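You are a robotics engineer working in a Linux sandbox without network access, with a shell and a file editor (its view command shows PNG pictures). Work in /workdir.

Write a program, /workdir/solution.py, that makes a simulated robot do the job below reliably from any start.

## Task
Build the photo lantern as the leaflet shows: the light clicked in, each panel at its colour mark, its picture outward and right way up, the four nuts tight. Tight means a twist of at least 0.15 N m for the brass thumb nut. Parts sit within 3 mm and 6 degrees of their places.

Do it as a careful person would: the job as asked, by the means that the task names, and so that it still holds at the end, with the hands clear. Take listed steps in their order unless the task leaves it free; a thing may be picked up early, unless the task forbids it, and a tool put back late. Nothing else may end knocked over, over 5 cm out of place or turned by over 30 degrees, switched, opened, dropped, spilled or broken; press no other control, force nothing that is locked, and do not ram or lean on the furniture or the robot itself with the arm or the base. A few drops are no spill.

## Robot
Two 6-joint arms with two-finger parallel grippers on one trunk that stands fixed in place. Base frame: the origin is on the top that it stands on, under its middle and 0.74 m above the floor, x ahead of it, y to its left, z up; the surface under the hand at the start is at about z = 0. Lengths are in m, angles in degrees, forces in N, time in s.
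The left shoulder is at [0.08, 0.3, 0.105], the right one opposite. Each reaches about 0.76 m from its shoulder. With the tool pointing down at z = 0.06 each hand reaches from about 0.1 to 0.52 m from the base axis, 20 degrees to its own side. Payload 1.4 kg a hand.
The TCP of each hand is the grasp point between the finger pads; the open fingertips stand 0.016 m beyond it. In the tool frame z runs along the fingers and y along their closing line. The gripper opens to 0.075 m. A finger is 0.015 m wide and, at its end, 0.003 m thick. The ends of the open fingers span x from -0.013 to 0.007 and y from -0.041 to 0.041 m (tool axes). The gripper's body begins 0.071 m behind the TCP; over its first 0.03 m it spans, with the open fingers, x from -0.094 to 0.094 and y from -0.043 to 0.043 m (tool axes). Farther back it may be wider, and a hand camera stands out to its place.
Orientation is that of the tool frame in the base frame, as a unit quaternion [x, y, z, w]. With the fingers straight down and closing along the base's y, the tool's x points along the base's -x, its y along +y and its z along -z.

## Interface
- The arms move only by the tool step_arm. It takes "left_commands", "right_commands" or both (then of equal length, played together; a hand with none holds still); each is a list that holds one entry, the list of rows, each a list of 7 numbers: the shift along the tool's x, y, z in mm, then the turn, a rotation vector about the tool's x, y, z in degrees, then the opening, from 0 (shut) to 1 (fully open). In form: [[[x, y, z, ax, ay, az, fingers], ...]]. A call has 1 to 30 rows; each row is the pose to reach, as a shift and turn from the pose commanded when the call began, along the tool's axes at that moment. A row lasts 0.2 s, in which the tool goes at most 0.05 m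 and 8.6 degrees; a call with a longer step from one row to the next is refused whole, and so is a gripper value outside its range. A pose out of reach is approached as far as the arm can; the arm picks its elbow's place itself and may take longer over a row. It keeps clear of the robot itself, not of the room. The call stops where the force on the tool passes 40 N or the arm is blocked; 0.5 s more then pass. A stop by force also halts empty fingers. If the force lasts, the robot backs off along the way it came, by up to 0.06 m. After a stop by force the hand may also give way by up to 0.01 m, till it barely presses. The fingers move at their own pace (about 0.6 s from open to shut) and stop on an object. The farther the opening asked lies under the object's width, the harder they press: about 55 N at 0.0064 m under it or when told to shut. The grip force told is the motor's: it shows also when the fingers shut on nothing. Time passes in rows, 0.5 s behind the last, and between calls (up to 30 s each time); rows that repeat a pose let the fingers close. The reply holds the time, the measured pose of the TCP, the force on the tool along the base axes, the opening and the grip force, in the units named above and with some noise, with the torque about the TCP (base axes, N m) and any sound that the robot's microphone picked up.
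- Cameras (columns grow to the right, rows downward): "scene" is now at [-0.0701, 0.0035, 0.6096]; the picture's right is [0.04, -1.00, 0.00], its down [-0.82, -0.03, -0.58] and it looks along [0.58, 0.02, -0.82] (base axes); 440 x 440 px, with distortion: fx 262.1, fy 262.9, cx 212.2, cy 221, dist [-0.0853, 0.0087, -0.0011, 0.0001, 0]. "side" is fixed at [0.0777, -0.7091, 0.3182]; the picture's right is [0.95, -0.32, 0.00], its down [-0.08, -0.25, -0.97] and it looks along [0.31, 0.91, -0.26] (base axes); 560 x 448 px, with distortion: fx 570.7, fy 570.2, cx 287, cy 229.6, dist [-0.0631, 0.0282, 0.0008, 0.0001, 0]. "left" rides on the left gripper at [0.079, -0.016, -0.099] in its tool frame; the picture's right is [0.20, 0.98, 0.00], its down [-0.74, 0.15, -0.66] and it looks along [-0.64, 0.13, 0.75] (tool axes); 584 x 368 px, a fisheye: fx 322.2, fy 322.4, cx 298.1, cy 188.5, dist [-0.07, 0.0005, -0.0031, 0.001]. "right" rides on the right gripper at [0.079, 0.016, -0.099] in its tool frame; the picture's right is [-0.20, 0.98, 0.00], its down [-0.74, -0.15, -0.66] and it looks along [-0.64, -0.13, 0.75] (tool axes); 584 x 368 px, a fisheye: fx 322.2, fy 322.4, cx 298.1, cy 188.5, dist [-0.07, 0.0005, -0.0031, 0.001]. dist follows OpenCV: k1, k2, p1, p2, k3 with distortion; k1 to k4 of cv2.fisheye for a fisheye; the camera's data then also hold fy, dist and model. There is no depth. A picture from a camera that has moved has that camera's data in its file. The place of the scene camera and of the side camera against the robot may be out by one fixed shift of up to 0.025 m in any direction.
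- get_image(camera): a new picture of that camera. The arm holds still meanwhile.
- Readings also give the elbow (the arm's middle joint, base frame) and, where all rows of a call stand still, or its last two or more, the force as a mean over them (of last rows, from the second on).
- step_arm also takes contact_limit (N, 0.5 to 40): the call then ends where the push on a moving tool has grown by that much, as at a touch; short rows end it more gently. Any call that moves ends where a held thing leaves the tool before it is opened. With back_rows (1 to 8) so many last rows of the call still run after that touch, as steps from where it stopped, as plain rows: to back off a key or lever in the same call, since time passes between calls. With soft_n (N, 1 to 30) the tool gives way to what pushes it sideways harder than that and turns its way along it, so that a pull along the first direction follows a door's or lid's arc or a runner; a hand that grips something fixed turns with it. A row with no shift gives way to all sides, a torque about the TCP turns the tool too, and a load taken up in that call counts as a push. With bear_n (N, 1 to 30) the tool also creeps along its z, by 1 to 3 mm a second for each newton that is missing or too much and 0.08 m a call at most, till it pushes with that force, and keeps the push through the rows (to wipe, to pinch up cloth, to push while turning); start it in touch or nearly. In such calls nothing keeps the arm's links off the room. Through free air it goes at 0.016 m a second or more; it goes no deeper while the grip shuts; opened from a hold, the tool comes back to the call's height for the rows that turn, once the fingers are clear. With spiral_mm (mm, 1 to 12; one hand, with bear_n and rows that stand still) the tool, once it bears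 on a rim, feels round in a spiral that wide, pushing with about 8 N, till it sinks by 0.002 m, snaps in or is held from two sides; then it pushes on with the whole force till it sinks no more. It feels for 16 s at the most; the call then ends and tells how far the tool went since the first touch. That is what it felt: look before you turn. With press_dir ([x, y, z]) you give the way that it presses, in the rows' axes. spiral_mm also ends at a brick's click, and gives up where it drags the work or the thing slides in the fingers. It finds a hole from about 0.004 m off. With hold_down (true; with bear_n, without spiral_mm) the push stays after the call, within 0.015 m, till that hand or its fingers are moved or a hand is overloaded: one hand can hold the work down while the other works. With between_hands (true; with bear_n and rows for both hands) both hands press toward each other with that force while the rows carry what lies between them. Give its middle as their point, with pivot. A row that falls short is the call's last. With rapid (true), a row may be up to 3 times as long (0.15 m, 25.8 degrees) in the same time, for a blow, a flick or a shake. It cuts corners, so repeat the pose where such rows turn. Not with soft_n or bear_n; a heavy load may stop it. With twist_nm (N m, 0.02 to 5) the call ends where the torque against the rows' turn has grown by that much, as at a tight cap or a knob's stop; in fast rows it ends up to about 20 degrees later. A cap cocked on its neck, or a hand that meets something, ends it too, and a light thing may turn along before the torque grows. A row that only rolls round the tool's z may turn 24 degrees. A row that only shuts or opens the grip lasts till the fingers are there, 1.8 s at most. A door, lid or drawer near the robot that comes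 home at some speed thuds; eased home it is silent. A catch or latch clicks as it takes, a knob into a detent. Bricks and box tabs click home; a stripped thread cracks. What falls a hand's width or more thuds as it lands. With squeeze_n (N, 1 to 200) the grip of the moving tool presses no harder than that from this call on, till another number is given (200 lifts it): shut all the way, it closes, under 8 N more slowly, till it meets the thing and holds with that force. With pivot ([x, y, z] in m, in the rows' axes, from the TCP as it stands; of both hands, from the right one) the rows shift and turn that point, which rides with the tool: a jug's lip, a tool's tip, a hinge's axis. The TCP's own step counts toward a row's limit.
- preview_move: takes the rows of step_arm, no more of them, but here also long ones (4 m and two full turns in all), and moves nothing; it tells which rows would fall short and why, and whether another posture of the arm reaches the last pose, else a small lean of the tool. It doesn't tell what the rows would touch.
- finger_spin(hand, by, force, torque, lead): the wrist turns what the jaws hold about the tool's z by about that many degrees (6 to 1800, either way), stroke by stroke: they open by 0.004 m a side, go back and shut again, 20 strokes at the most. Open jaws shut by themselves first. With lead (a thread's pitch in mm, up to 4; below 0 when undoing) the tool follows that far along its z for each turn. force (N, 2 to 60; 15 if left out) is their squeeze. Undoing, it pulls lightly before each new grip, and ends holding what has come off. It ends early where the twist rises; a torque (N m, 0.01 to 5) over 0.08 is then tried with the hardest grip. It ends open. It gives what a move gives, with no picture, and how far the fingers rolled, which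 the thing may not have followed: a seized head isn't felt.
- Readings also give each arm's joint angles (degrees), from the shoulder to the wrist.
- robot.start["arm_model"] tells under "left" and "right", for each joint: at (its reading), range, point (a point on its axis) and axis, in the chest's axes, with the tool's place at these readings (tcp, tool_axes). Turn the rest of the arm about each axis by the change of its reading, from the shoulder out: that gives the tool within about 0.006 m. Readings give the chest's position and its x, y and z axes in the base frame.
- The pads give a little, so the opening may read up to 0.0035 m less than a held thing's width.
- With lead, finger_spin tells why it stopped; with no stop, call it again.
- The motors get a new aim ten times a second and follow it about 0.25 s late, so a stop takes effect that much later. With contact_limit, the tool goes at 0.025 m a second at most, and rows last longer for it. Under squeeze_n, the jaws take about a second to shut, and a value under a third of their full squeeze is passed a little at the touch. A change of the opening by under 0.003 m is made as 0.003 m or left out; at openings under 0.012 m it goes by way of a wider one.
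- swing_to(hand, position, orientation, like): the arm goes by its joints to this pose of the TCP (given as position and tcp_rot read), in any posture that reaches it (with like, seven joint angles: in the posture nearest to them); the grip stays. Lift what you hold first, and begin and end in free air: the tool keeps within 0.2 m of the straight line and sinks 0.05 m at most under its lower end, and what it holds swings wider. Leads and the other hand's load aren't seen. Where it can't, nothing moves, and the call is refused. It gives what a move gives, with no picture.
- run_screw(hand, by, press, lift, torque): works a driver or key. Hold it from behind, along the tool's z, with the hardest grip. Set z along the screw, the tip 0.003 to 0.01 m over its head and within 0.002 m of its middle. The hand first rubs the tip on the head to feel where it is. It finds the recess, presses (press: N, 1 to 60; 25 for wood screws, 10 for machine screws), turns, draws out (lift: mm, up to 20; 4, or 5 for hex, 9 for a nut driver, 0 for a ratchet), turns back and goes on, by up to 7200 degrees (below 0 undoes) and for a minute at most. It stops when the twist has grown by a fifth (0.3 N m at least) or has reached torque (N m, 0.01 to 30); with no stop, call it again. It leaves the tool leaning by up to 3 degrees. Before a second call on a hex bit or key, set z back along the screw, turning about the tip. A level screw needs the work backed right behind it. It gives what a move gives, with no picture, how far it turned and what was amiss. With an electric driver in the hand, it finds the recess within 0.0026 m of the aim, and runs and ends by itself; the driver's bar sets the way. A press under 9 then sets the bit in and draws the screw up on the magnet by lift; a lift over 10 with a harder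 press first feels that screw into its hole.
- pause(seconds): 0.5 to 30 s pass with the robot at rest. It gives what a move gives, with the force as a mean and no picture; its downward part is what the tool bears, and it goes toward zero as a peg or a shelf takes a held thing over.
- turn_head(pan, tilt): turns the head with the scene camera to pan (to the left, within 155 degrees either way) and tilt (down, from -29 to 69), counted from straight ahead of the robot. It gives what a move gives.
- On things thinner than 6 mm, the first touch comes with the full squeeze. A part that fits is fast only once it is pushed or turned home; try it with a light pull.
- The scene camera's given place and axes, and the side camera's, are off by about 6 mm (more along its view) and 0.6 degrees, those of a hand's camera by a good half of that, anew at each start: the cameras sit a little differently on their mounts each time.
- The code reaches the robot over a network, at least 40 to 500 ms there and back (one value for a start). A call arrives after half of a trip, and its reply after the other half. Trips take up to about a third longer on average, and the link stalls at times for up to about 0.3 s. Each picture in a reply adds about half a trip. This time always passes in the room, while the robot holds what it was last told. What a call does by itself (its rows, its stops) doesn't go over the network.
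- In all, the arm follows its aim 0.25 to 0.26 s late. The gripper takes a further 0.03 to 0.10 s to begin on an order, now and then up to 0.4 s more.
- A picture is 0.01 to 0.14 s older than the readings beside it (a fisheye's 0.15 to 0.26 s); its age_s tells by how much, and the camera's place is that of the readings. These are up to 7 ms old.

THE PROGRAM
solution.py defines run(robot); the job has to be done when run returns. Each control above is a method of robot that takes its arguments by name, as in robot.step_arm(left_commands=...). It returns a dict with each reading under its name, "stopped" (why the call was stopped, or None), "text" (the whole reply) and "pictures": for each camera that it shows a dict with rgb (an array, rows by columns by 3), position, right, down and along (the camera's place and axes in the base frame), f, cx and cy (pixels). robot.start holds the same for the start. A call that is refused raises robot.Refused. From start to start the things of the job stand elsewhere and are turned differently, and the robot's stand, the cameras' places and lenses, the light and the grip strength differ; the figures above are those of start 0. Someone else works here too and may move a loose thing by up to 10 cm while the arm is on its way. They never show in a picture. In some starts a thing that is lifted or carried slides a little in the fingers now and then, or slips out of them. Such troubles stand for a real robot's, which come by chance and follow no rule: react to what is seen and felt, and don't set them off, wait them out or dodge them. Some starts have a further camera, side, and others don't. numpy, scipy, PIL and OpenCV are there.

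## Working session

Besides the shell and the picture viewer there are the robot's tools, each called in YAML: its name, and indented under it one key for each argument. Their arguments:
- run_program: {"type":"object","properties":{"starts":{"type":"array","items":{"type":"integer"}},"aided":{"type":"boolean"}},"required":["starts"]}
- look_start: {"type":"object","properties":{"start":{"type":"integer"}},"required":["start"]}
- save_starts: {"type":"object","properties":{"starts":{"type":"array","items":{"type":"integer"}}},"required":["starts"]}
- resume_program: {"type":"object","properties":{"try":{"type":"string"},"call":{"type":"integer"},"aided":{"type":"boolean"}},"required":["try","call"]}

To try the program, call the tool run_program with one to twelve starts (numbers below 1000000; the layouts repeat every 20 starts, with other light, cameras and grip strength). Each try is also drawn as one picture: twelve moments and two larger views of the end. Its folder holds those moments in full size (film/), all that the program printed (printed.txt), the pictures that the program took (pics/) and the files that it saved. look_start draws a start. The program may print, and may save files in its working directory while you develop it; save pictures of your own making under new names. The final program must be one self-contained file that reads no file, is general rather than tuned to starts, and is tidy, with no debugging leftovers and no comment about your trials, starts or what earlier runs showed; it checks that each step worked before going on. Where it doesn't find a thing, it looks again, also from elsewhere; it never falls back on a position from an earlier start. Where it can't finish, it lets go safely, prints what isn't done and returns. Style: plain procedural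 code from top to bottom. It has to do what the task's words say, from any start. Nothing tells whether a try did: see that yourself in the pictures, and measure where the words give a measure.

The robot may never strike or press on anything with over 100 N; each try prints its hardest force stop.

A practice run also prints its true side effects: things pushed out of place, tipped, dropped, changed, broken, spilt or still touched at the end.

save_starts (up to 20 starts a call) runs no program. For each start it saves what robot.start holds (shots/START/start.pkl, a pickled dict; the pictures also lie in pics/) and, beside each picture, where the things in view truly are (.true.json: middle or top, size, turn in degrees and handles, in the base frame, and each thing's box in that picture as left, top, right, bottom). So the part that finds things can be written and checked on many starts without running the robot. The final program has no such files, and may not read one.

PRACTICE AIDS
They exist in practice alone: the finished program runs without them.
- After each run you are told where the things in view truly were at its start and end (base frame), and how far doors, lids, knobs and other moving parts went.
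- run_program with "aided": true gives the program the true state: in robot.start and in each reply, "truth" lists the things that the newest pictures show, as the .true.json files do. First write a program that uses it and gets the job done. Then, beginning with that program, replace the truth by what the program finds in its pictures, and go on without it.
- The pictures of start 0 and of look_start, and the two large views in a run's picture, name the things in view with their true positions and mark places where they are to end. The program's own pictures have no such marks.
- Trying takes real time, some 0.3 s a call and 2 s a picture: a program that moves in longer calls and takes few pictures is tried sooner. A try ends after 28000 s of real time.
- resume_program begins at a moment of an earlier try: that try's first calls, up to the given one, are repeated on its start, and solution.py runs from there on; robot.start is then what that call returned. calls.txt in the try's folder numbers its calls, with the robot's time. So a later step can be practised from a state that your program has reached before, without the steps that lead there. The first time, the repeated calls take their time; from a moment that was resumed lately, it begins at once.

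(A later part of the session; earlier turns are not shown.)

run_program:
  starts: [0,1,2,4]
  aided: true

```text
start 0: the program ran to its end; ended at 418 s after 213 calls; force stops 0; side effects: lp post2 was dropped, not set down; lp post1 was dropped, not set down; lp post0 was dropped, not set down; lp post3 was dropped, not set down; picture: runs/020_start0/film.png
truly, at the start (base frame, m): lantern post middle [0.457, 0.18, 0.056], turned -90.0 degrees; red lantern panel middle [0.425, -0.23, 0.054], turned -90.0 degrees; lantern post middle [0.395, 0.18, 0.056], turned -90.0 degrees; yellow lantern panel middle [0.359, -0.122, 0.054], turned -90.0 degrees; lantern post middle [0.457, 0.25, 0.056], turned -90.0 degrees; green lantern panel middle [0.359, -0.23, 0.054], turned -90.0 degrees; lantern post middle [0.395, 0.25, 0.056], turned -90.0 degrees; blue lantern panel middle [0.425, -0.122, 0.054], turned -90.0 degrees; lantern roof middle [0.274, 0.211, 0.028], turned -46.0 degrees; lantern puck light middle [0.469, 0.067, 0.023], turned -5.0 degrees; brass thumb nut middle [0.205, -0.065, 0.011], turned 93.0 degrees; brass thumb nut middle [0.226, -0.124, 0.019], turned -26.0 degrees; brass thumb nut middle [0.286, -0.185, 0.019], turned 178.0 degrees; brass thumb nut middle [0.267, -0.254, 0.019], turned -90.0 degrees; lantern base middle [0.333, 0.03, 0.068], turned -90.0 degrees; lantern kit board middle [0.355, 0.03, 0.013], turned -90.0 degrees
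truly, at the end (base frame, m): lantern post middle [0.192, 0.125, 0.016], turned 59.0 degrees; red lantern panel middle [0.372, -0.177, 0.025], turned -93.0 degrees; lantern post middle [0.345, 0.166, 0.023], turned -47.0 degrees; yellow lantern panel middle [0.415, -0.085, 0.023], turned -72.0 degrees; lantern post middle [0.414, 0.165, 0.029], turned -129.0 degrees; green lantern panel middle [0.3, -0.105, 0.012], turned 12.0 degrees; lantern post middle [0.328, -0.009, 0.036], turned -90.0 degrees; blue lantern panel middle [0.305, -0.036, 0.043], turned -78.0 degrees; lantern roof middle [0.274, 0.211, 0.028], turned -46.0 degrees; lantern puck light middle [0.469, 0.067, 0.023], turned -5.0 degrees; brass thumb nut middle [0.205, -0.065, 0.011], turned 93.0 degrees; brass thumb nut middle [0.226, -0.124, 0.019], turned -26.0 degrees; brass thumb nut middle [0.286, -0.185, 0.019], turned 178.0 degrees; brass thumb nut middle [0.267, -0.254, 0.019], turned -90.0 degrees; lantern base middle [0.333, 0.03, 0.068], turned -90.0 degrees; lantern kit board middle [0.355, 0.03, 0.013], turned -90.0 degrees

start 1: the program ran to its end; ended at 413 s after 209 calls; force stops 0; side effects: none; picture: runs/020_start1/film.png
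truly, at the start (base frame, m): lantern post middle [0.407, 0.18, 0.056], turned -90.0 degrees; red lantern panel middle [0.375, -0.23, 0.054], turned -90.0 degrees; lantern post middle [0.345, 0.18, 0.056], turned -90.0 degrees; yellow lantern panel middle [0.309, -0.122, 0.054], turned -90.0 degrees; lantern post middle [0.407, 0.25, 0.056], turned -90.0 degrees; green lantern panel middle [0.309, -0.23, 0.054], turned -90.0 degrees; lantern post middle [0.345, 0.25, 0.056], turned -90.0 degrees; blue lantern panel middle [0.375, -0.122, 0.054], turned -90.0 degrees; lantern roof middle [0.239, 0.308, 0.028], turned -66.0 degrees; lantern puck light middle [0.393, -0.022, 0.023], turned -101.0 degrees; brass thumb nut middle [0.232, -0.075, 0.019], turned 100.0 degrees; brass thumb nut middle [0.209, -0.173, 0.019], turned 111.0 degrees; brass thumb nut middle [0.129, -0.197, 0.009], turned 71.0 degrees; brass thumb nut middle [0.217, -0.254, 0.019], turned -90.0 degrees; lantern base middle [0.283, 0.03, 0.068], turned -90.0 degrees; lantern kit board middle [0.305, 0.03, 0.013], turned -90.0 degrees
truly, at the end (base frame, m): lantern post middle [0.213, 0.123, 0.02], turned -99.0 degrees; red lantern panel middle [0.326, -0.194, 0.024], turned -86.0 degrees; lantern post middle [0.413, 0.154, 0.02], turned -109.0 degrees; yellow lantern panel middle [0.287, -0.043, 0.032], turned -22.0 degrees; lantern post middle [0.311, 0.11, 0.031], turned 90.0 degrees; green lantern panel middle [0.407, 0.076, 0.012], turned 159.0 degrees; lantern post middle [0.345, 0.25, 0.056], turned -92.0 degrees; blue lantern panel middle [0.288, 0.15, 0.029], turned 61.0 degrees; lantern roof middle [0.239, 0.308, 0.028], turned -66.0 degrees; lantern puck light middle [0.393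, -0.022, 0.023], turned -101.0 degrees; brass thumb nut middle [0.232, -0.075, 0.019], turned 100.0 degrees; brass thumb nut middle [0.209, -0.173, 0.019], turned 111.0 degrees; brass thumb nut middle [0.129, -0.197, 0.009], turned 71.0 degrees; brass thumb nut middle [0.217, -0.254, 0.019], turned -90.0 degrees; lantern base middle [0.283, 0.03, 0.068], turned -90.0 degrees; lantern kit board middle [0.305, 0.03, 0.013], turned -90.0 degrees

start 2: the program ran to its end; ended at 300 s after 179 calls; force stops 0; side effects: lp post2 was dropped, not set down; lp post0 was dropped, not set down; lp post3 was dropped, not set down; lp post1 was dropped, not set down; picture: runs/020_start2/film.png
truly, at the start (base frame, m): lantern post middle [0.457, 0.23, 0.056], turned -90.0 degrees; red lantern panel middle [0.425, -0.18, 0.054], turned -90.0 degrees; lantern post middle [0.395, 0.23, 0.056], turned -90.0 degrees; yellow lantern panel middle [0.359, -0.072, 0.054], turned -90.0 degrees; lantern post middle [0.457, 0.3, 0.056], turned -90.0 degrees; green lantern panel middle [0.359, -0.18, 0.054], turned -90.0 degrees; lantern post middle [0.395, 0.3, 0.056], turned -90.0 degrees; blue lantern panel middle [0.425, -0.072, 0.054], turned -90.0 degrees; lantern roof middle [0.251, 0.352, 0.028], turned 65.0 degrees; lantern puck light middle [0.436, 0.077, 0.023], turned -170.0 degrees; brass thumb nut middle [0.272, -0.008, 0.019], turned -105.0 degrees; brass thumb nut middle [0.228, -0.11, 0.019], turned 38.0 degrees; brass thumb nut middle [0.178, -0.151, 0.009], turned -3.0 degrees; brass thumb nut middle [0.267, -0.204, 0.019], turned -90.0 degrees; lantern base middle [0.333, 0.08, 0.068], turned -90.0 degrees; lantern kit board middle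 [0.355, 0.08, 0.013], turned -90.0 degrees
truly, at the end (base frame, m): lantern post middle [0.336, 0.064, 0.04], turned 169.0 degrees; red lantern panel middle [0.379, -0.146, 0.049], turned -90.0 degrees; lantern post middle [0.352, 0.234, 0.02], turned -31.0 degrees; yellow lantern panel middle [0.322, 0.052, 0.048], turned 33.0 degrees; lantern post middle [0.435, 0.198, 0.02], turned -179.0 degrees; green lantern panel middle [0.358, -0.18, 0.054], turned -90.0 degrees; lantern post middle [0.459, 0.26, 0.02], turned -84.0 degrees; blue lantern panel middle [0.301, -0.045, 0.054], turned -134.0 degrees; lantern roof middle [0.251, 0.352, 0.028], turned 65.0 degrees; lantern puck light middle [0.436, 0.077, 0.023], turned -170.0 degrees; brass thumb nut middle [0.272, -0.008, 0.019], turned -105.0 degrees; brass thumb nut middle [0.228, -0.11, 0.019], turned 38.0 degrees; brass thumb nut middle [0.178, -0.151, 0.009], turned -3.0 degrees; brass thumb nut middle [0.267, -0.204, 0.019], turned -90.0 degrees; lantern base middle [0.333, 0.08, 0.068], turned -90.0 degrees; lantern kit board middle [0.355, 0.08, 0.013], turned -90.0 degrees

start 4: the program ran to its end; ended at 440 s after 219 calls; force stops 0; side effects: lp post3 was dropped, not set down; lp post1 was dropped, not set down; lp post0 was dropped, not set down; picture: runs/020_start4/film.png
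truly, at the start (base frame, m): lantern post middle [0.457, 0.13, 0.056], turned -90.0 degrees; red lantern panel middle [0.425, -0.28, 0.054], turned -90.0 degrees; lantern post middle [0.395, 0.13, 0.056], turned -90.0 degrees; yellow lantern panel middle [0.359, -0.172, 0.054], turned -90.0 degrees; lantern post middle [0.457, 0.2, 0.056], turned -90.0 degrees; green lantern panel middle [0.359, -0.28, 0.054], turned -90.0 degrees; lantern post middle [0.395, 0.2, 0.056], turned -90.0 degrees; blue lantern panel middle [0.425, -0.172, 0.054], turned -90.0 degrees; lantern roof middle [0.293, 0.128, 0.028], turned -95.0 degrees; lantern puck light middle [0.452, -0.092, 0.023], turned -6.0 degrees; brass thumb nut middle [0.223, -0.118, 0.019], turned -180.0 degrees; brass thumb nut middle [0.267, -0.196, 0.019], turned -90.0 degrees; brass thumb nut middle [0.191, -0.218, 0.009], turned 80.0 degrees; brass thumb nut middle [0.278, -0.287, 0.019], turned -70.0 degrees; lantern kit board middle [0.355, -0.02, 0.013], turned -90.0 degrees; lantern base middle [0.333, -0.02, 0.068], turned -90.0 degrees
truly, at the end (base frame, m): lantern post middle [0.366, -0.01, 0.039], turned -137.0 degrees; red lantern panel middle [0.309, -0.15, 0.032], turned 172.0 degrees; lantern post middle [0.332, 0.148, 0.028], turned -104.0 degrees; yellow lantern panel middle [0.301, -0.117, 0.025], turned -158.0 degrees; lantern post middle [0.342, -0.072, 0.037], turned -167.0 degrees; green lantern panel middle [0.264, -0.145, 0.022], turned 88.0 degrees; lantern post middle [0.344, 0.181, 0.025], turned -95.0 degrees; blue lantern panel middle [0.422, -0.165, 0.068], turned -96.0 degrees; lantern roof middle [0.293, 0.128, 0.028], turned -94.0 degrees; lantern puck light middle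 [0.452, -0.092, 0.023], turned -6.0 degrees; brass thumb nut middle [0.223, -0.118, 0.019], turned -180.0 degrees; brass thumb nut middle [0.267, -0.196, 0.019], turned -90.0 degrees; brass thumb nut middle [0.191, -0.218, 0.009], turned 80.0 degrees; brass thumb nut middle [0.278, -0.287, 0.019], turned -70.0 degrees; lantern base middle [0.333, -0.02, 0.068], turned -90.0 degrees; lantern kit board middle [0.355, -0.02, 0.013], turned -90.0 degrees
```

```bash
cd /workdir && cat mk.sh && wc -l src/*.py && ls runs | tail -20
```

```text
#!/bin/bash
# mk.sh file... : dev build
cd /workdir/src; cat head.py geo.py fit.py shapes.py arm.py est.py plan.py find.py seek.py hold.py steps.py nuts.py $(ls job.py 2>/dev/null) dbg.py > ../solution.py; cd ..; [ -n "$1" ] && cat "$@" >> solution.py
   188 src/arm.py
    49 src/dbg.py
   260 src/est.py
    27 src/exp1.py
    17 src/exp10.py
    25 src/exp11.py
     3 src/exp12.py
    23 src/exp2.py
    13 src/exp20.py
    26 src/exp21.py
    40 src/exp3.py
    22 src/exp4.py
    39 src/exp5.py
    18 src/exp6.py
    22 src/exp7.py
    63 src/exp8.py
    16 src/exp9.py
   137 src/find.py
   302 src/fit.py
   100 src/geo.py
     7 src/head.py
   353 src/hold.py
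   101 src/job.py
    75 src/motion0.py
   138 src/nuts.py
   264 src/plan.py
   250 src/seek.py
   201 src/shapes.py
   207 src/steps.py
  2986 total
017_start2
017_start4
017_start5
018_start3
019_start1
019_start10
019_start13
019_start16
019_start18
019_start2
019_start3
019_start5
019_start6
019_start7
019_start8
019_start9
020_start0
020_start1
020_start2
020_start4
```

```bash
cd /workdir && cat src/head.py src/geo.py src/fit.py
```

```text
from contextlib import suppress

import numpy as np
import cv2
from scipy.optimize import linear_sum_assignment
from scipy.spatial import ConvexHull
from scipy.spatial.transform import Rotation
# ---------------------------------------------------------------- poses and cameras

def rot(v):
    """Rotation matrix of a rotation vector in degrees."""
    return cv2.Rodrigues(np.radians(np.asarray(v, float)))[0]


def rvec(R):
    """Rotation vector, in degrees, of a rotation matrix or a pose."""
    R = R[:3, :3]
    twice_sine = np.array([R[2, 1] - R[1, 2], R[0, 2] - R[2, 0], R[1, 0] - R[0, 1]])
    size = np.sqrt(twice_sine @ twice_sine)
    if size < 1e-4 and R.trace() < 0:
        return np.degrees(cv2.Rodrigues(R)[0].ravel())
    return twice_sine * np.degrees(np.arctan2(size, R.trace() - 1)) / max(size, 1e-15)


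def pose(p=(0, 0, 0), R=None):
    T = np.eye(4)
    T[:3, 3] = p
    if R is not None:
        T[:3, :3] = R[:3, :3]
    return T


def inv(T):
    return pose(-T[:3, :3].T @ T[:3, 3], T[:3, :3].T)


def turn(yaw):
    return rot((0, 0, yaw))


def nudge(x):
    """Pose of six numbers: a shift in mm and a rotation vector in degrees."""
    return pose(x[:3], rot(x[3:6]))


def six(T):
    return np.r_[T[:3, 3], rvec(T)]


def carry(T, P):
    return np.asarray(P, float) @ T[:3, :3].T + T[:3, 3]


def unit(v):
    return v / (np.linalg.norm(v, axis=-1, keepdims=True) + 1e-12)


def wrap(angle, period=360.0):
    return (angle + period / 2) % period - period / 2


def heading(way):
    return np.degrees(np.arctan2(way[1], way[0]))


def tilt_of(T):
    return np.degrees(np.arccos(np.clip(T[2, 2], -1, 1)))


def stated_pose(pic):
    axes = np.array([pic["right"], pic["down"], pic["along"]], float).T
    return pose(np.array(pic["position"]) * 1000, Rotation.from_matrix(axes).as_matrix())


def project(pic, X):
    """Pixels of points given in the camera's frame."""
    k = pic["dist"]
    if pic["model"] == "fisheye":
        r = np.hypot(X[..., 0], X[..., 1]) + 1e-9
        t = np.minimum(np.arctan2(r, X[..., 2]), 1.5)
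        t2 = t * t
        s = t * (1 + t2 * (k[0] + t2 * (k[1] + t2 * (k[2] + t2 * k[3])))) / r
        x, y = X[..., 0] * s, X[..., 1] * s
    else:
        z = np.maximum(X[..., 2], 1e-3)
        a, b = X[..., 0] / z, X[..., 1] / z
        r2 = np.minimum(a * a + b * b, 3.0)
        s = 1 + r2 * (k[0] + r2 * (k[1] + r2 * k[4]))
        x = a * s + 2 * k[2] * a * b + k[3] * (r2 + 2 * a * a)
        y = b * s + k[2] * (r2 + 2 * b * b) + 2 * k[3] * a * b
    return np.stack([pic["cx"] + pic["f"] * x, pic["cy"] + pic["fy"] * y], -1)


def rays(pic, uv):
    """Unit rays, in the camera's frame, through pixels."""
    K = np.array([[pic["f"], 0, pic["cx"]], [0, pic["fy"], pic["cy"]], [0, 0, 1.0]])
    undistort = cv2.fisheye.undistortPoints if pic["model"] == "fisheye" else cv2.undistortPoints
    flat = undistort(np.array(uv, float).reshape(-1, 1, 2), K, np.array(pic["dist"], float))[:, 0]
    return unit(np.c_[flat, np.ones(len(flat))])


def sample(image, uv):
    """Image values at an array (rows, columns, 2) of pixels."""
    uv = np.clip(uv, -50, 5000).astype(np.float32)
    return cv2.remap(image, uv[..., 0], uv[..., 1], cv2.INTER_LINEAR, borderMode=cv2.BORDER_REPLICATE)


# ---------------------------------------------------------------- shapes and edge fitting

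# Expected change of colour (brightness, red against blue, green) from outside to inside an edge.
ANY, BRIGHT, DARK = (0, 0, 0), (1, 0, 0), (-1, 0, 0)
WARM, COOL = (0.6, 0.8, 0), (-0.6, -0.8, 0)
# An edge may count only where it lies on the far or on the near side of its body.
BOTH, FAR, NEAR = 0, 1, -1
GAMMA = 2.0
TINTS = {"red": (-0.2, 0.4, -0.9), "green": (0, -0.6, 0.8), "blue": (0, -1, 0), "yellow": (0.4, 0.7, 0.6)}


def new_shape():
    """Edge pieces (middle, half length, way inward, tint, side), barrels, domes, convex solids and points on them."""
    return {"edges": np.zeros((0, 13)), "barrels": [], "domes": [], "solids": [], "points": np.zeros((0, 3))}


def add_line(shape, a, b, inward=(0, 0, 0), tint=ANY, step=5.0, side=BOTH, margin=0.7):
    a, b = np.array(a, float), np.array(b, float)
    along = unit(b - a)
    length = np.linalg.norm(b - a) - 2 * margin
    n = max(1, round(length / step))
    rows = [[*(a + along * (margin + length * (k + 0.5) / n)), *(along * length / n / 2), *inward, *tint, side]
            for k in range(n)]
    shape["edges"] = np.vstack([shape["edges"], rows])


def add_outline(shape, corners, z, tint=ANY, step=5.0, side=BOTH):
    """A level outline whose corners run anticlockwise."""
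    for a, b in zip(corners, np.roll(corners, -1, 0)):
        inward = unit(np.array([a[1] - b[1], b[0] - a[0], 0.0]))
        add_line(shape, (*a, z), (*b, z), inward, tint, step, side)


def add_circle(shape, x, y, z, r, tint=ANY, n=20, side=BOTH):
    a = np.arange(n) * 2 * np.pi / n
    out = np.c_[np.cos(a), np.sin(a), 0 * a]
    along = np.c_[-np.sin(a), np.cos(a), 0 * a] * r * min(np.pi / n, 0.15)
    rows = np.c_[(x, y, z) + r * out, along, -out, np.tile((*tint, side), (n, 1))]
    shape["edges"] = np.vstack([shape["edges"], rows])


def add_solid(shape, corners):
    corners = np.array(corners, float)
    hull = ConvexHull(corners)
    shape["solids"].append(hull.equations[np.unique(hull.equations.round(4), axis=0, return_index=True)[1]])
    points = [corners[hull.vertices]]
    for a, b in {tuple(sorted(face[[k - 1, k]])) for face in hull.simplices for k in range(3)}:
        length = np.linalg.norm(corners[a] - corners[b])
        if length < 160:
            points.append(np.linspace(corners[a], corners[b], int(length / 5) + 2))
    points = np.vstack(points)
    points = points[np.unique((points / 4).round(), axis=0, return_index=True)[1]]
    shape["points"] = np.vstack([shape["points"], corners[hull.vertices], points])
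    shape["centre"] = (shape["points"].min(0) + shape["points"].max(0)) / 2
    shape["radius"] = np.linalg.norm(shape["points"] - shape["centre"], axis=1).max()


def add_block(shape, corners, z0, z1):
    add_solid(shape, [(*c, z) for c in corners for z in (z0, z1)])


def add_barrel(shape, x, y, z0, z1, r, tint=ANY, thin=False):
    """An upright cylinder; a thin one is measured by both its sides at once."""
    shape["barrels"].append((x, y, z0, z1, r, tint, thin))
    add_block(shape, ring(x, y, r, 8 if thin else 16), z0, z1)


def add_box(shape, corners, z0, z1, tint=ANY, step=6.0):
    """A block whose edges count wherever they make its silhouette."""
    low, high = (np.c_[corners, np.full(4, z)] for z in (z0, z1))
    for face in [low, high] + [np.array([low[k - 1], low[k], high[k], high[k - 1]]) for k in range(4)]:
        for k in range(4):
            add_line(shape, face[k - 1], face[k], unit(face[k - 2] - face[k - 1]), tint, step, FAR)
    add_block(shape, corners, z0, z1)


def ring(x, y, r, n=16):
    a = np.arange(n) * 2 * np.pi / n
    return np.c_[x + r * np.cos(a), y + r * np.sin(a)]


def rect(x, y, dx, dy):
    return np.array([(x + dx, y + dy), (x - dx, y + dy), (x - dx, y - dy), (x + dx, y - dy)], float)


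def pieces(shape, eye):
    """All edge pieces as seen from eye, each with its half width if it is a thin barrel."""
    E = shape["edges"]
    E = E[((eye - E[:, :3]) * E[:, 6:9]).sum(1) * E[:, 12] >= 0]
    rows = [np.c_[E[:, :12], np.zeros(len(E))]]
    for x, y, z0, z1, r, tint, thin in shape["barrels"]:
        d = max(np.hypot(eye[0] - x, eye[1] - y), r * 1.01)
        toward = np.array([eye[0] - x, eye[1] - y, 0]) / d
        side = np.array([-toward[1], toward[0], 0])
        n = max(1, round((z1 - z0 - 1.4) / 4))
        half = (z1 - z0 - 1.4) / n / 2
        for k in range(n):
            middle = np.array([x, y, z0 + 0.7 + half * (2 * k + 1)])
            if thin:
                rows.append([[*middle, 0, 0, half, *side, *tint, r]])
                continue
            for sign in (1, -1):
                out = toward * r / d + sign * side * np.sqrt(1 - (r / d) ** 2)
                rows.append([[*(middle + r * out), 0, 0, half, *-out, *tint, 0]])
    for z, r, height in shape["domes"]:
        size = np.array([r, r, height])
        far = (eye - (0, 0, z)) / size
        across = unit(np.cross(far, (0, 0, 1)))
        up = np.cross(across, unit(far))
        for a in np.linspace(-1.3, 1.3, 11):
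            out = far / (far @ far) + (np.cos(a) * up + np.sin(a) * across) * np.sqrt(1 - 1 / (far @ far))
            along = (np.cos(a) * across - np.sin(a) * up) * size * 0.12
            rows.append([[*((0, 0, z) + out * size), *along, *-unit(out / size), *ANY, 0]])
    return np.vstack(rows)


def hidden(points, blockers, margin=0.0, skip=0.0):
    """Which points (camera frame) lie behind a solid of the (shape, pose in the camera) blockers."""
    out = np.zeros(len(points), bool)
    far = np.linalg.norm(points, axis=1)
    for shape, T in blockers:
        eye = inv(T)[:3, 3]
        ways = (points / far[:, None]) @ T[:3, :3]
        for planes in shape["solids"]:
            height = planes[:, :3] @ eye + planes[:, 3] - margin
            slope = ways @ planes[:, :3].T
            cut = -height / np.where(np.abs(slope) < 1e-9, 1e-9, slope)
            enter = np.where(slope <= -1e-9, cut, 0).max(1)
            leave = np.where(slope > -1e-9, cut, 1e9).min(1)
            out |= (enter < leave) & (enter < far - skip)
    return out


def in_picture(pic, uv, border=4):
    rows, columns = pic["rgb"].shape[:2]
    inside = (uv[:, 0] > border) & (uv[:, 0] < columns - 1 - border)
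    inside &= (uv[:, 1] > border) & (uv[:, 1] < rows - 1 - border)
    return inside & (np.hypot(uv[:, 0] - pic["cx"], uv[:, 1] - pic["cy"]) < 315)


def visible_pieces(pic, shape, T, blockers):
    E = pieces(shape, inv(T)[:3, 3])
    X = carry(T, E[:, :3])
    keep = in_picture(pic, project(pic, X)) & (X[:, 2] > 10)
    E, X = E[keep], X[keep]
    thin = E[:, 12] > 0
    keep = ~hidden(X, blockers, margin=1.2, skip=4.0)
    keep[~thin] &= ~hidden(X[~thin], [(shape, T)], margin=-0.15)
    keep[thin] &= ~hidden(X[thin], [(shape, T)], margin=-0.15, skip=14.0)
    return E[keep]


def colours(pic):
    """The picture's light as brightness, red against blue, and green against both."""
    if "colours" not in pic:
        mix = np.array([[0.58, 0.58, 0.58], [0.9, 0, -0.9], [-0.55, 1.1, -0.55]], np.float32)
        pic["colours"] = cv2.transform((pic["rgb"].astype(np.float32) / 255) ** GAMMA, mix)
    return pic["colours"]


def contrast_gain(light):
    """Scales a step of light at this brightness so that shade and full light count alike."""
    level = (np.maximum(light, 0) / 1.74 + 0.002) ** (1 / GAMMA)
    return 255 / GAMMA * level ** (1 - GAMMA) * 150 / (444 * level + 50)


def piece_geometry(pic, E, T):
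    """Pixel, half length, inward normal and half width of each piece in the picture."""
    uv = project(pic, carry(T, E[:, :3]))
    along = project(pic, carry(T, E[:, :3] + E[:, 3:6])) - uv
    normal = unit(along)[:, ::-1] * (1, -1)
    inward = ((project(pic, carry(T, E[:, :3] + E[:, 6:9] * 0.5)) - uv) * normal).sum(1) * 2
    normal[inward < 0] *= -1
    return uv, along, normal, np.abs(inward) * E[:, 12]


def edge_profiles(pic, E, T, reach):
    """How strong an edge each piece finds at every half pixel along its normal."""
    uv, along, normal, width = piece_geometry(pic, E, T)
    offsets = np.arange(-2 * reach, 2 * reach + 1) * 0.5
    kernel = np.arange(-5, 6) * np.exp(-np.arange(-5, 6) ** 2 / 5.0)
    kernel = (kernel / np.abs(kernel).sum() * 2).astype(np.float32)[None]
    wide = np.arange(-2 * reach - 5, 2 * reach + 6) * 0.5

    def strength(rows, shift, sign):
        line = uv[rows, None] + normal[rows, None] * (wide[None] + shift[:, None])[..., None]
        profile = sum(sample(colours(pic), line + along[rows, None] * k) for k in (-0.8, -0.4, 0, 0.4, 0.8)) / 5
        slope = cv2.filter2D(profile, -1, kernel)[:, 5:-5] * sign
        tint = E[rows, None, 9:12]
        value = np.where(tint.any(2), np.maximum((slope * tint).sum(2), 0), np.linalg.norm(slope, axis=2))
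        return value * contrast_gain(profile[..., 0].mean(1, keepdims=True))

    out = strength(np.arange(len(E)), -width, 1)
    thin = np.nonzero(width > 0)[0]
    if len(thin):
        out[thin] = np.sqrt(out[thin] * strength(thin, width[thin], -1))
    return uv, normal, offsets, out


def find_edges(pic, E, T, reach):
    """For each piece: the edge's pixel, its normal, and how far it can be trusted (0 to 1)."""
    uv, normal, offsets, g = edge_profiles(pic, E, T, reach)
    left, middle, right = g[:, :-2], g[:, 1:-1], g[:, 2:]
    score = np.where((middle > left) & (middle >= right), middle / (middle + 25), 0)
    score *= np.exp(-0.7 * (offsets[1:-1] / reach) ** 2)
    best = score.argmax(1)
    rows = np.arange(len(E))
    a, b, c = left[rows, best], middle[rows, best], right[rows, best]
    shift = offsets[best + 1] + 0.25 * (a - c) / np.minimum(a - 2 * b + c, -1e-6)
    trust = np.clip((b - 4) / 12, 0, 1) * (score[rows, best] > 0)
    return uv + normal * np.where(trust > 0, shift, 0)[:, None], normal, trust


def edge_maps(pic, blur):
    """Edge strength (0 to 1) across eight directions, spread over blur pixels."""
    key = ("maps", blur)
    if key not in pic:
        if "slopes" not in pic:
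            image = cv2.GaussianBlur(colours(pic), (0, 0), 1.0)
            scale = contrast_gain(cv2.blur(image[..., 0], (9, 9)))[..., None] / 3
            dx, dy = cv2.Sobel(image, -1, 1, 0) * scale, cv2.Sobel(image, -1, 0, 1) * scale
            size = np.sqrt((dx * dx + dy * dy).sum(2))
            way = 0.5 * np.arctan2(2 * (dx * dy).sum(2), (dx * dx - dy * dy).sum(2))
            size = np.maximum(size - 4, 0)
            pic["slopes"] = [size / (size + 15) * np.cos(way - k * np.pi / 8) ** 8 for k in range(8)]
        pic[key] = np.array([cv2.GaussianBlur(m, (0, 0), blur) - 0.7 * cv2.GaussianBlur(m, (0, 0), 2 * blur + 3)
                             for m in pic["slopes"]], np.float32)
    return pic[key]


def search(views, x, sigma, tries=1500):
    """The parameters near x at which the shapes lie best on the pictures' edges, found by sampling."""
    n = len(x)
    parts = []
    for pic, shape, place, blockers in views:
        E = visible_pieces(pic, shape, place(x), blockers)
        if len(E):
            E = E[:: len(E) // 260 + 1]
            uv, _, normal, _ = piece_geometry(pic, E, place(x))
            moves = np.array([(project(pic, carry(place(x + d * 0.1), E[:, :3])) - uv) * 10
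                              for d in np.diag(sigma)], np.float32)
            way = np.round(np.arctan2(normal[:, 1], normal[:, 0]) * 8 / np.pi).astype(int) % 8
            parts.append((pic, uv.astype(np.float32), moves, way))
    if not parts:
        return x
    reach = max(np.sqrt((m ** 2).sum((0, 2)).mean()) for _, _, m, _ in parts)
    chance = np.random.default_rng(0)
    seeds = np.zeros((1, n))
    spread = 1.1
    for blur in [b for b in (6.0, 3.0) if reach > 2 * b] + [1.5, 1.0]:
        draws = chance.standard_normal((tries, n)) * spread * chance.uniform(0.3, 1.2, (tries, 1))
        guesses = np.vstack([seeds, seeds[chance.integers(len(seeds), size=tries)] + draws]).astype(np.float32)
        score = -0.002 * (guesses ** 2).sum(1) / blur
        for pic, uv, moves, way in parts:
            maps = edge_maps(pic, blur)
            at = uv + np.tensordot(guesses, moves, 1) + 0.5
            column = np.clip(at[..., 0], 0, maps.shape[2] - 1).astype(int)
            row = np.clip(at[..., 1], 0, maps.shape[1] - 1).astype(int)
            score += maps[way, row, column].sum(1) / sum(len(p[1]) for p in parts)
        seeds = guesses[np.argsort(-score)[:12]]
        spread = min(spread * 0.6, 1.2 * blur / reach)
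    return x + seeds[0] * sigma


def fit(views, sigma, start=None, reaches=(4, 3, 2), wide=False):
    """Fits parameters x, each expected within its sigma of zero, so that shapes lie on edges.

    A view is (picture, shape, place, blockers), where place(x) is the shape's pose in the camera.
    Returns x, its covariance, the share of edge pieces found and their number."""
    sigma = np.array(sigma, float)
    x = np.zeros(len(sigma)) if start is None else np.array(start, float)
    if wide:
        x = search(views, x, sigma)
    prior = np.diag(sigma ** -2.0)
    stiffness, share, count = prior, 0.0, 0
    for reach in reaches:
        marks = []
        for pic, shape, place, blockers in views:
            E = visible_pieces(pic, shape, place(x), blockers)
            if len(E):
                marks.append((pic, E[:, :3], place, *find_edges(pic, E, place(x), reach)))
        if not marks:
            break
        trust = np.concatenate([m[5] for m in marks])

        def misses(y):
            return np.concatenate([((project(pic, carry(place(y), P)) - uv) * normal).sum(1)
                                   for pic, P, place, uv, normal, _ in marks])

        first = misses(x)
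        slope = np.array([(misses(x + d * 0.01) - first) / (d.sum() * 0.01) for d in np.diag(sigma)]).T
        step = np.zeros(len(x))
        for scale in np.geomspace(reach / 2, max(0.45, reach / 5), 6):
            weight = trust / (1 + ((first + slope @ step) / scale) ** 2) ** 2 / 0.7 ** 2
            stiffness = slope.T @ (slope * weight[:, None]) + prior
            step = -np.linalg.solve(stiffness, slope.T @ (weight * first) + prior @ x)
        x = x + step
        found = (np.abs(first + slope @ step) < 0.9) & (trust > 0.15)
        share, count = found.mean(), int(found.sum())
    return x, np.linalg.inv(stiffness), share, count
```

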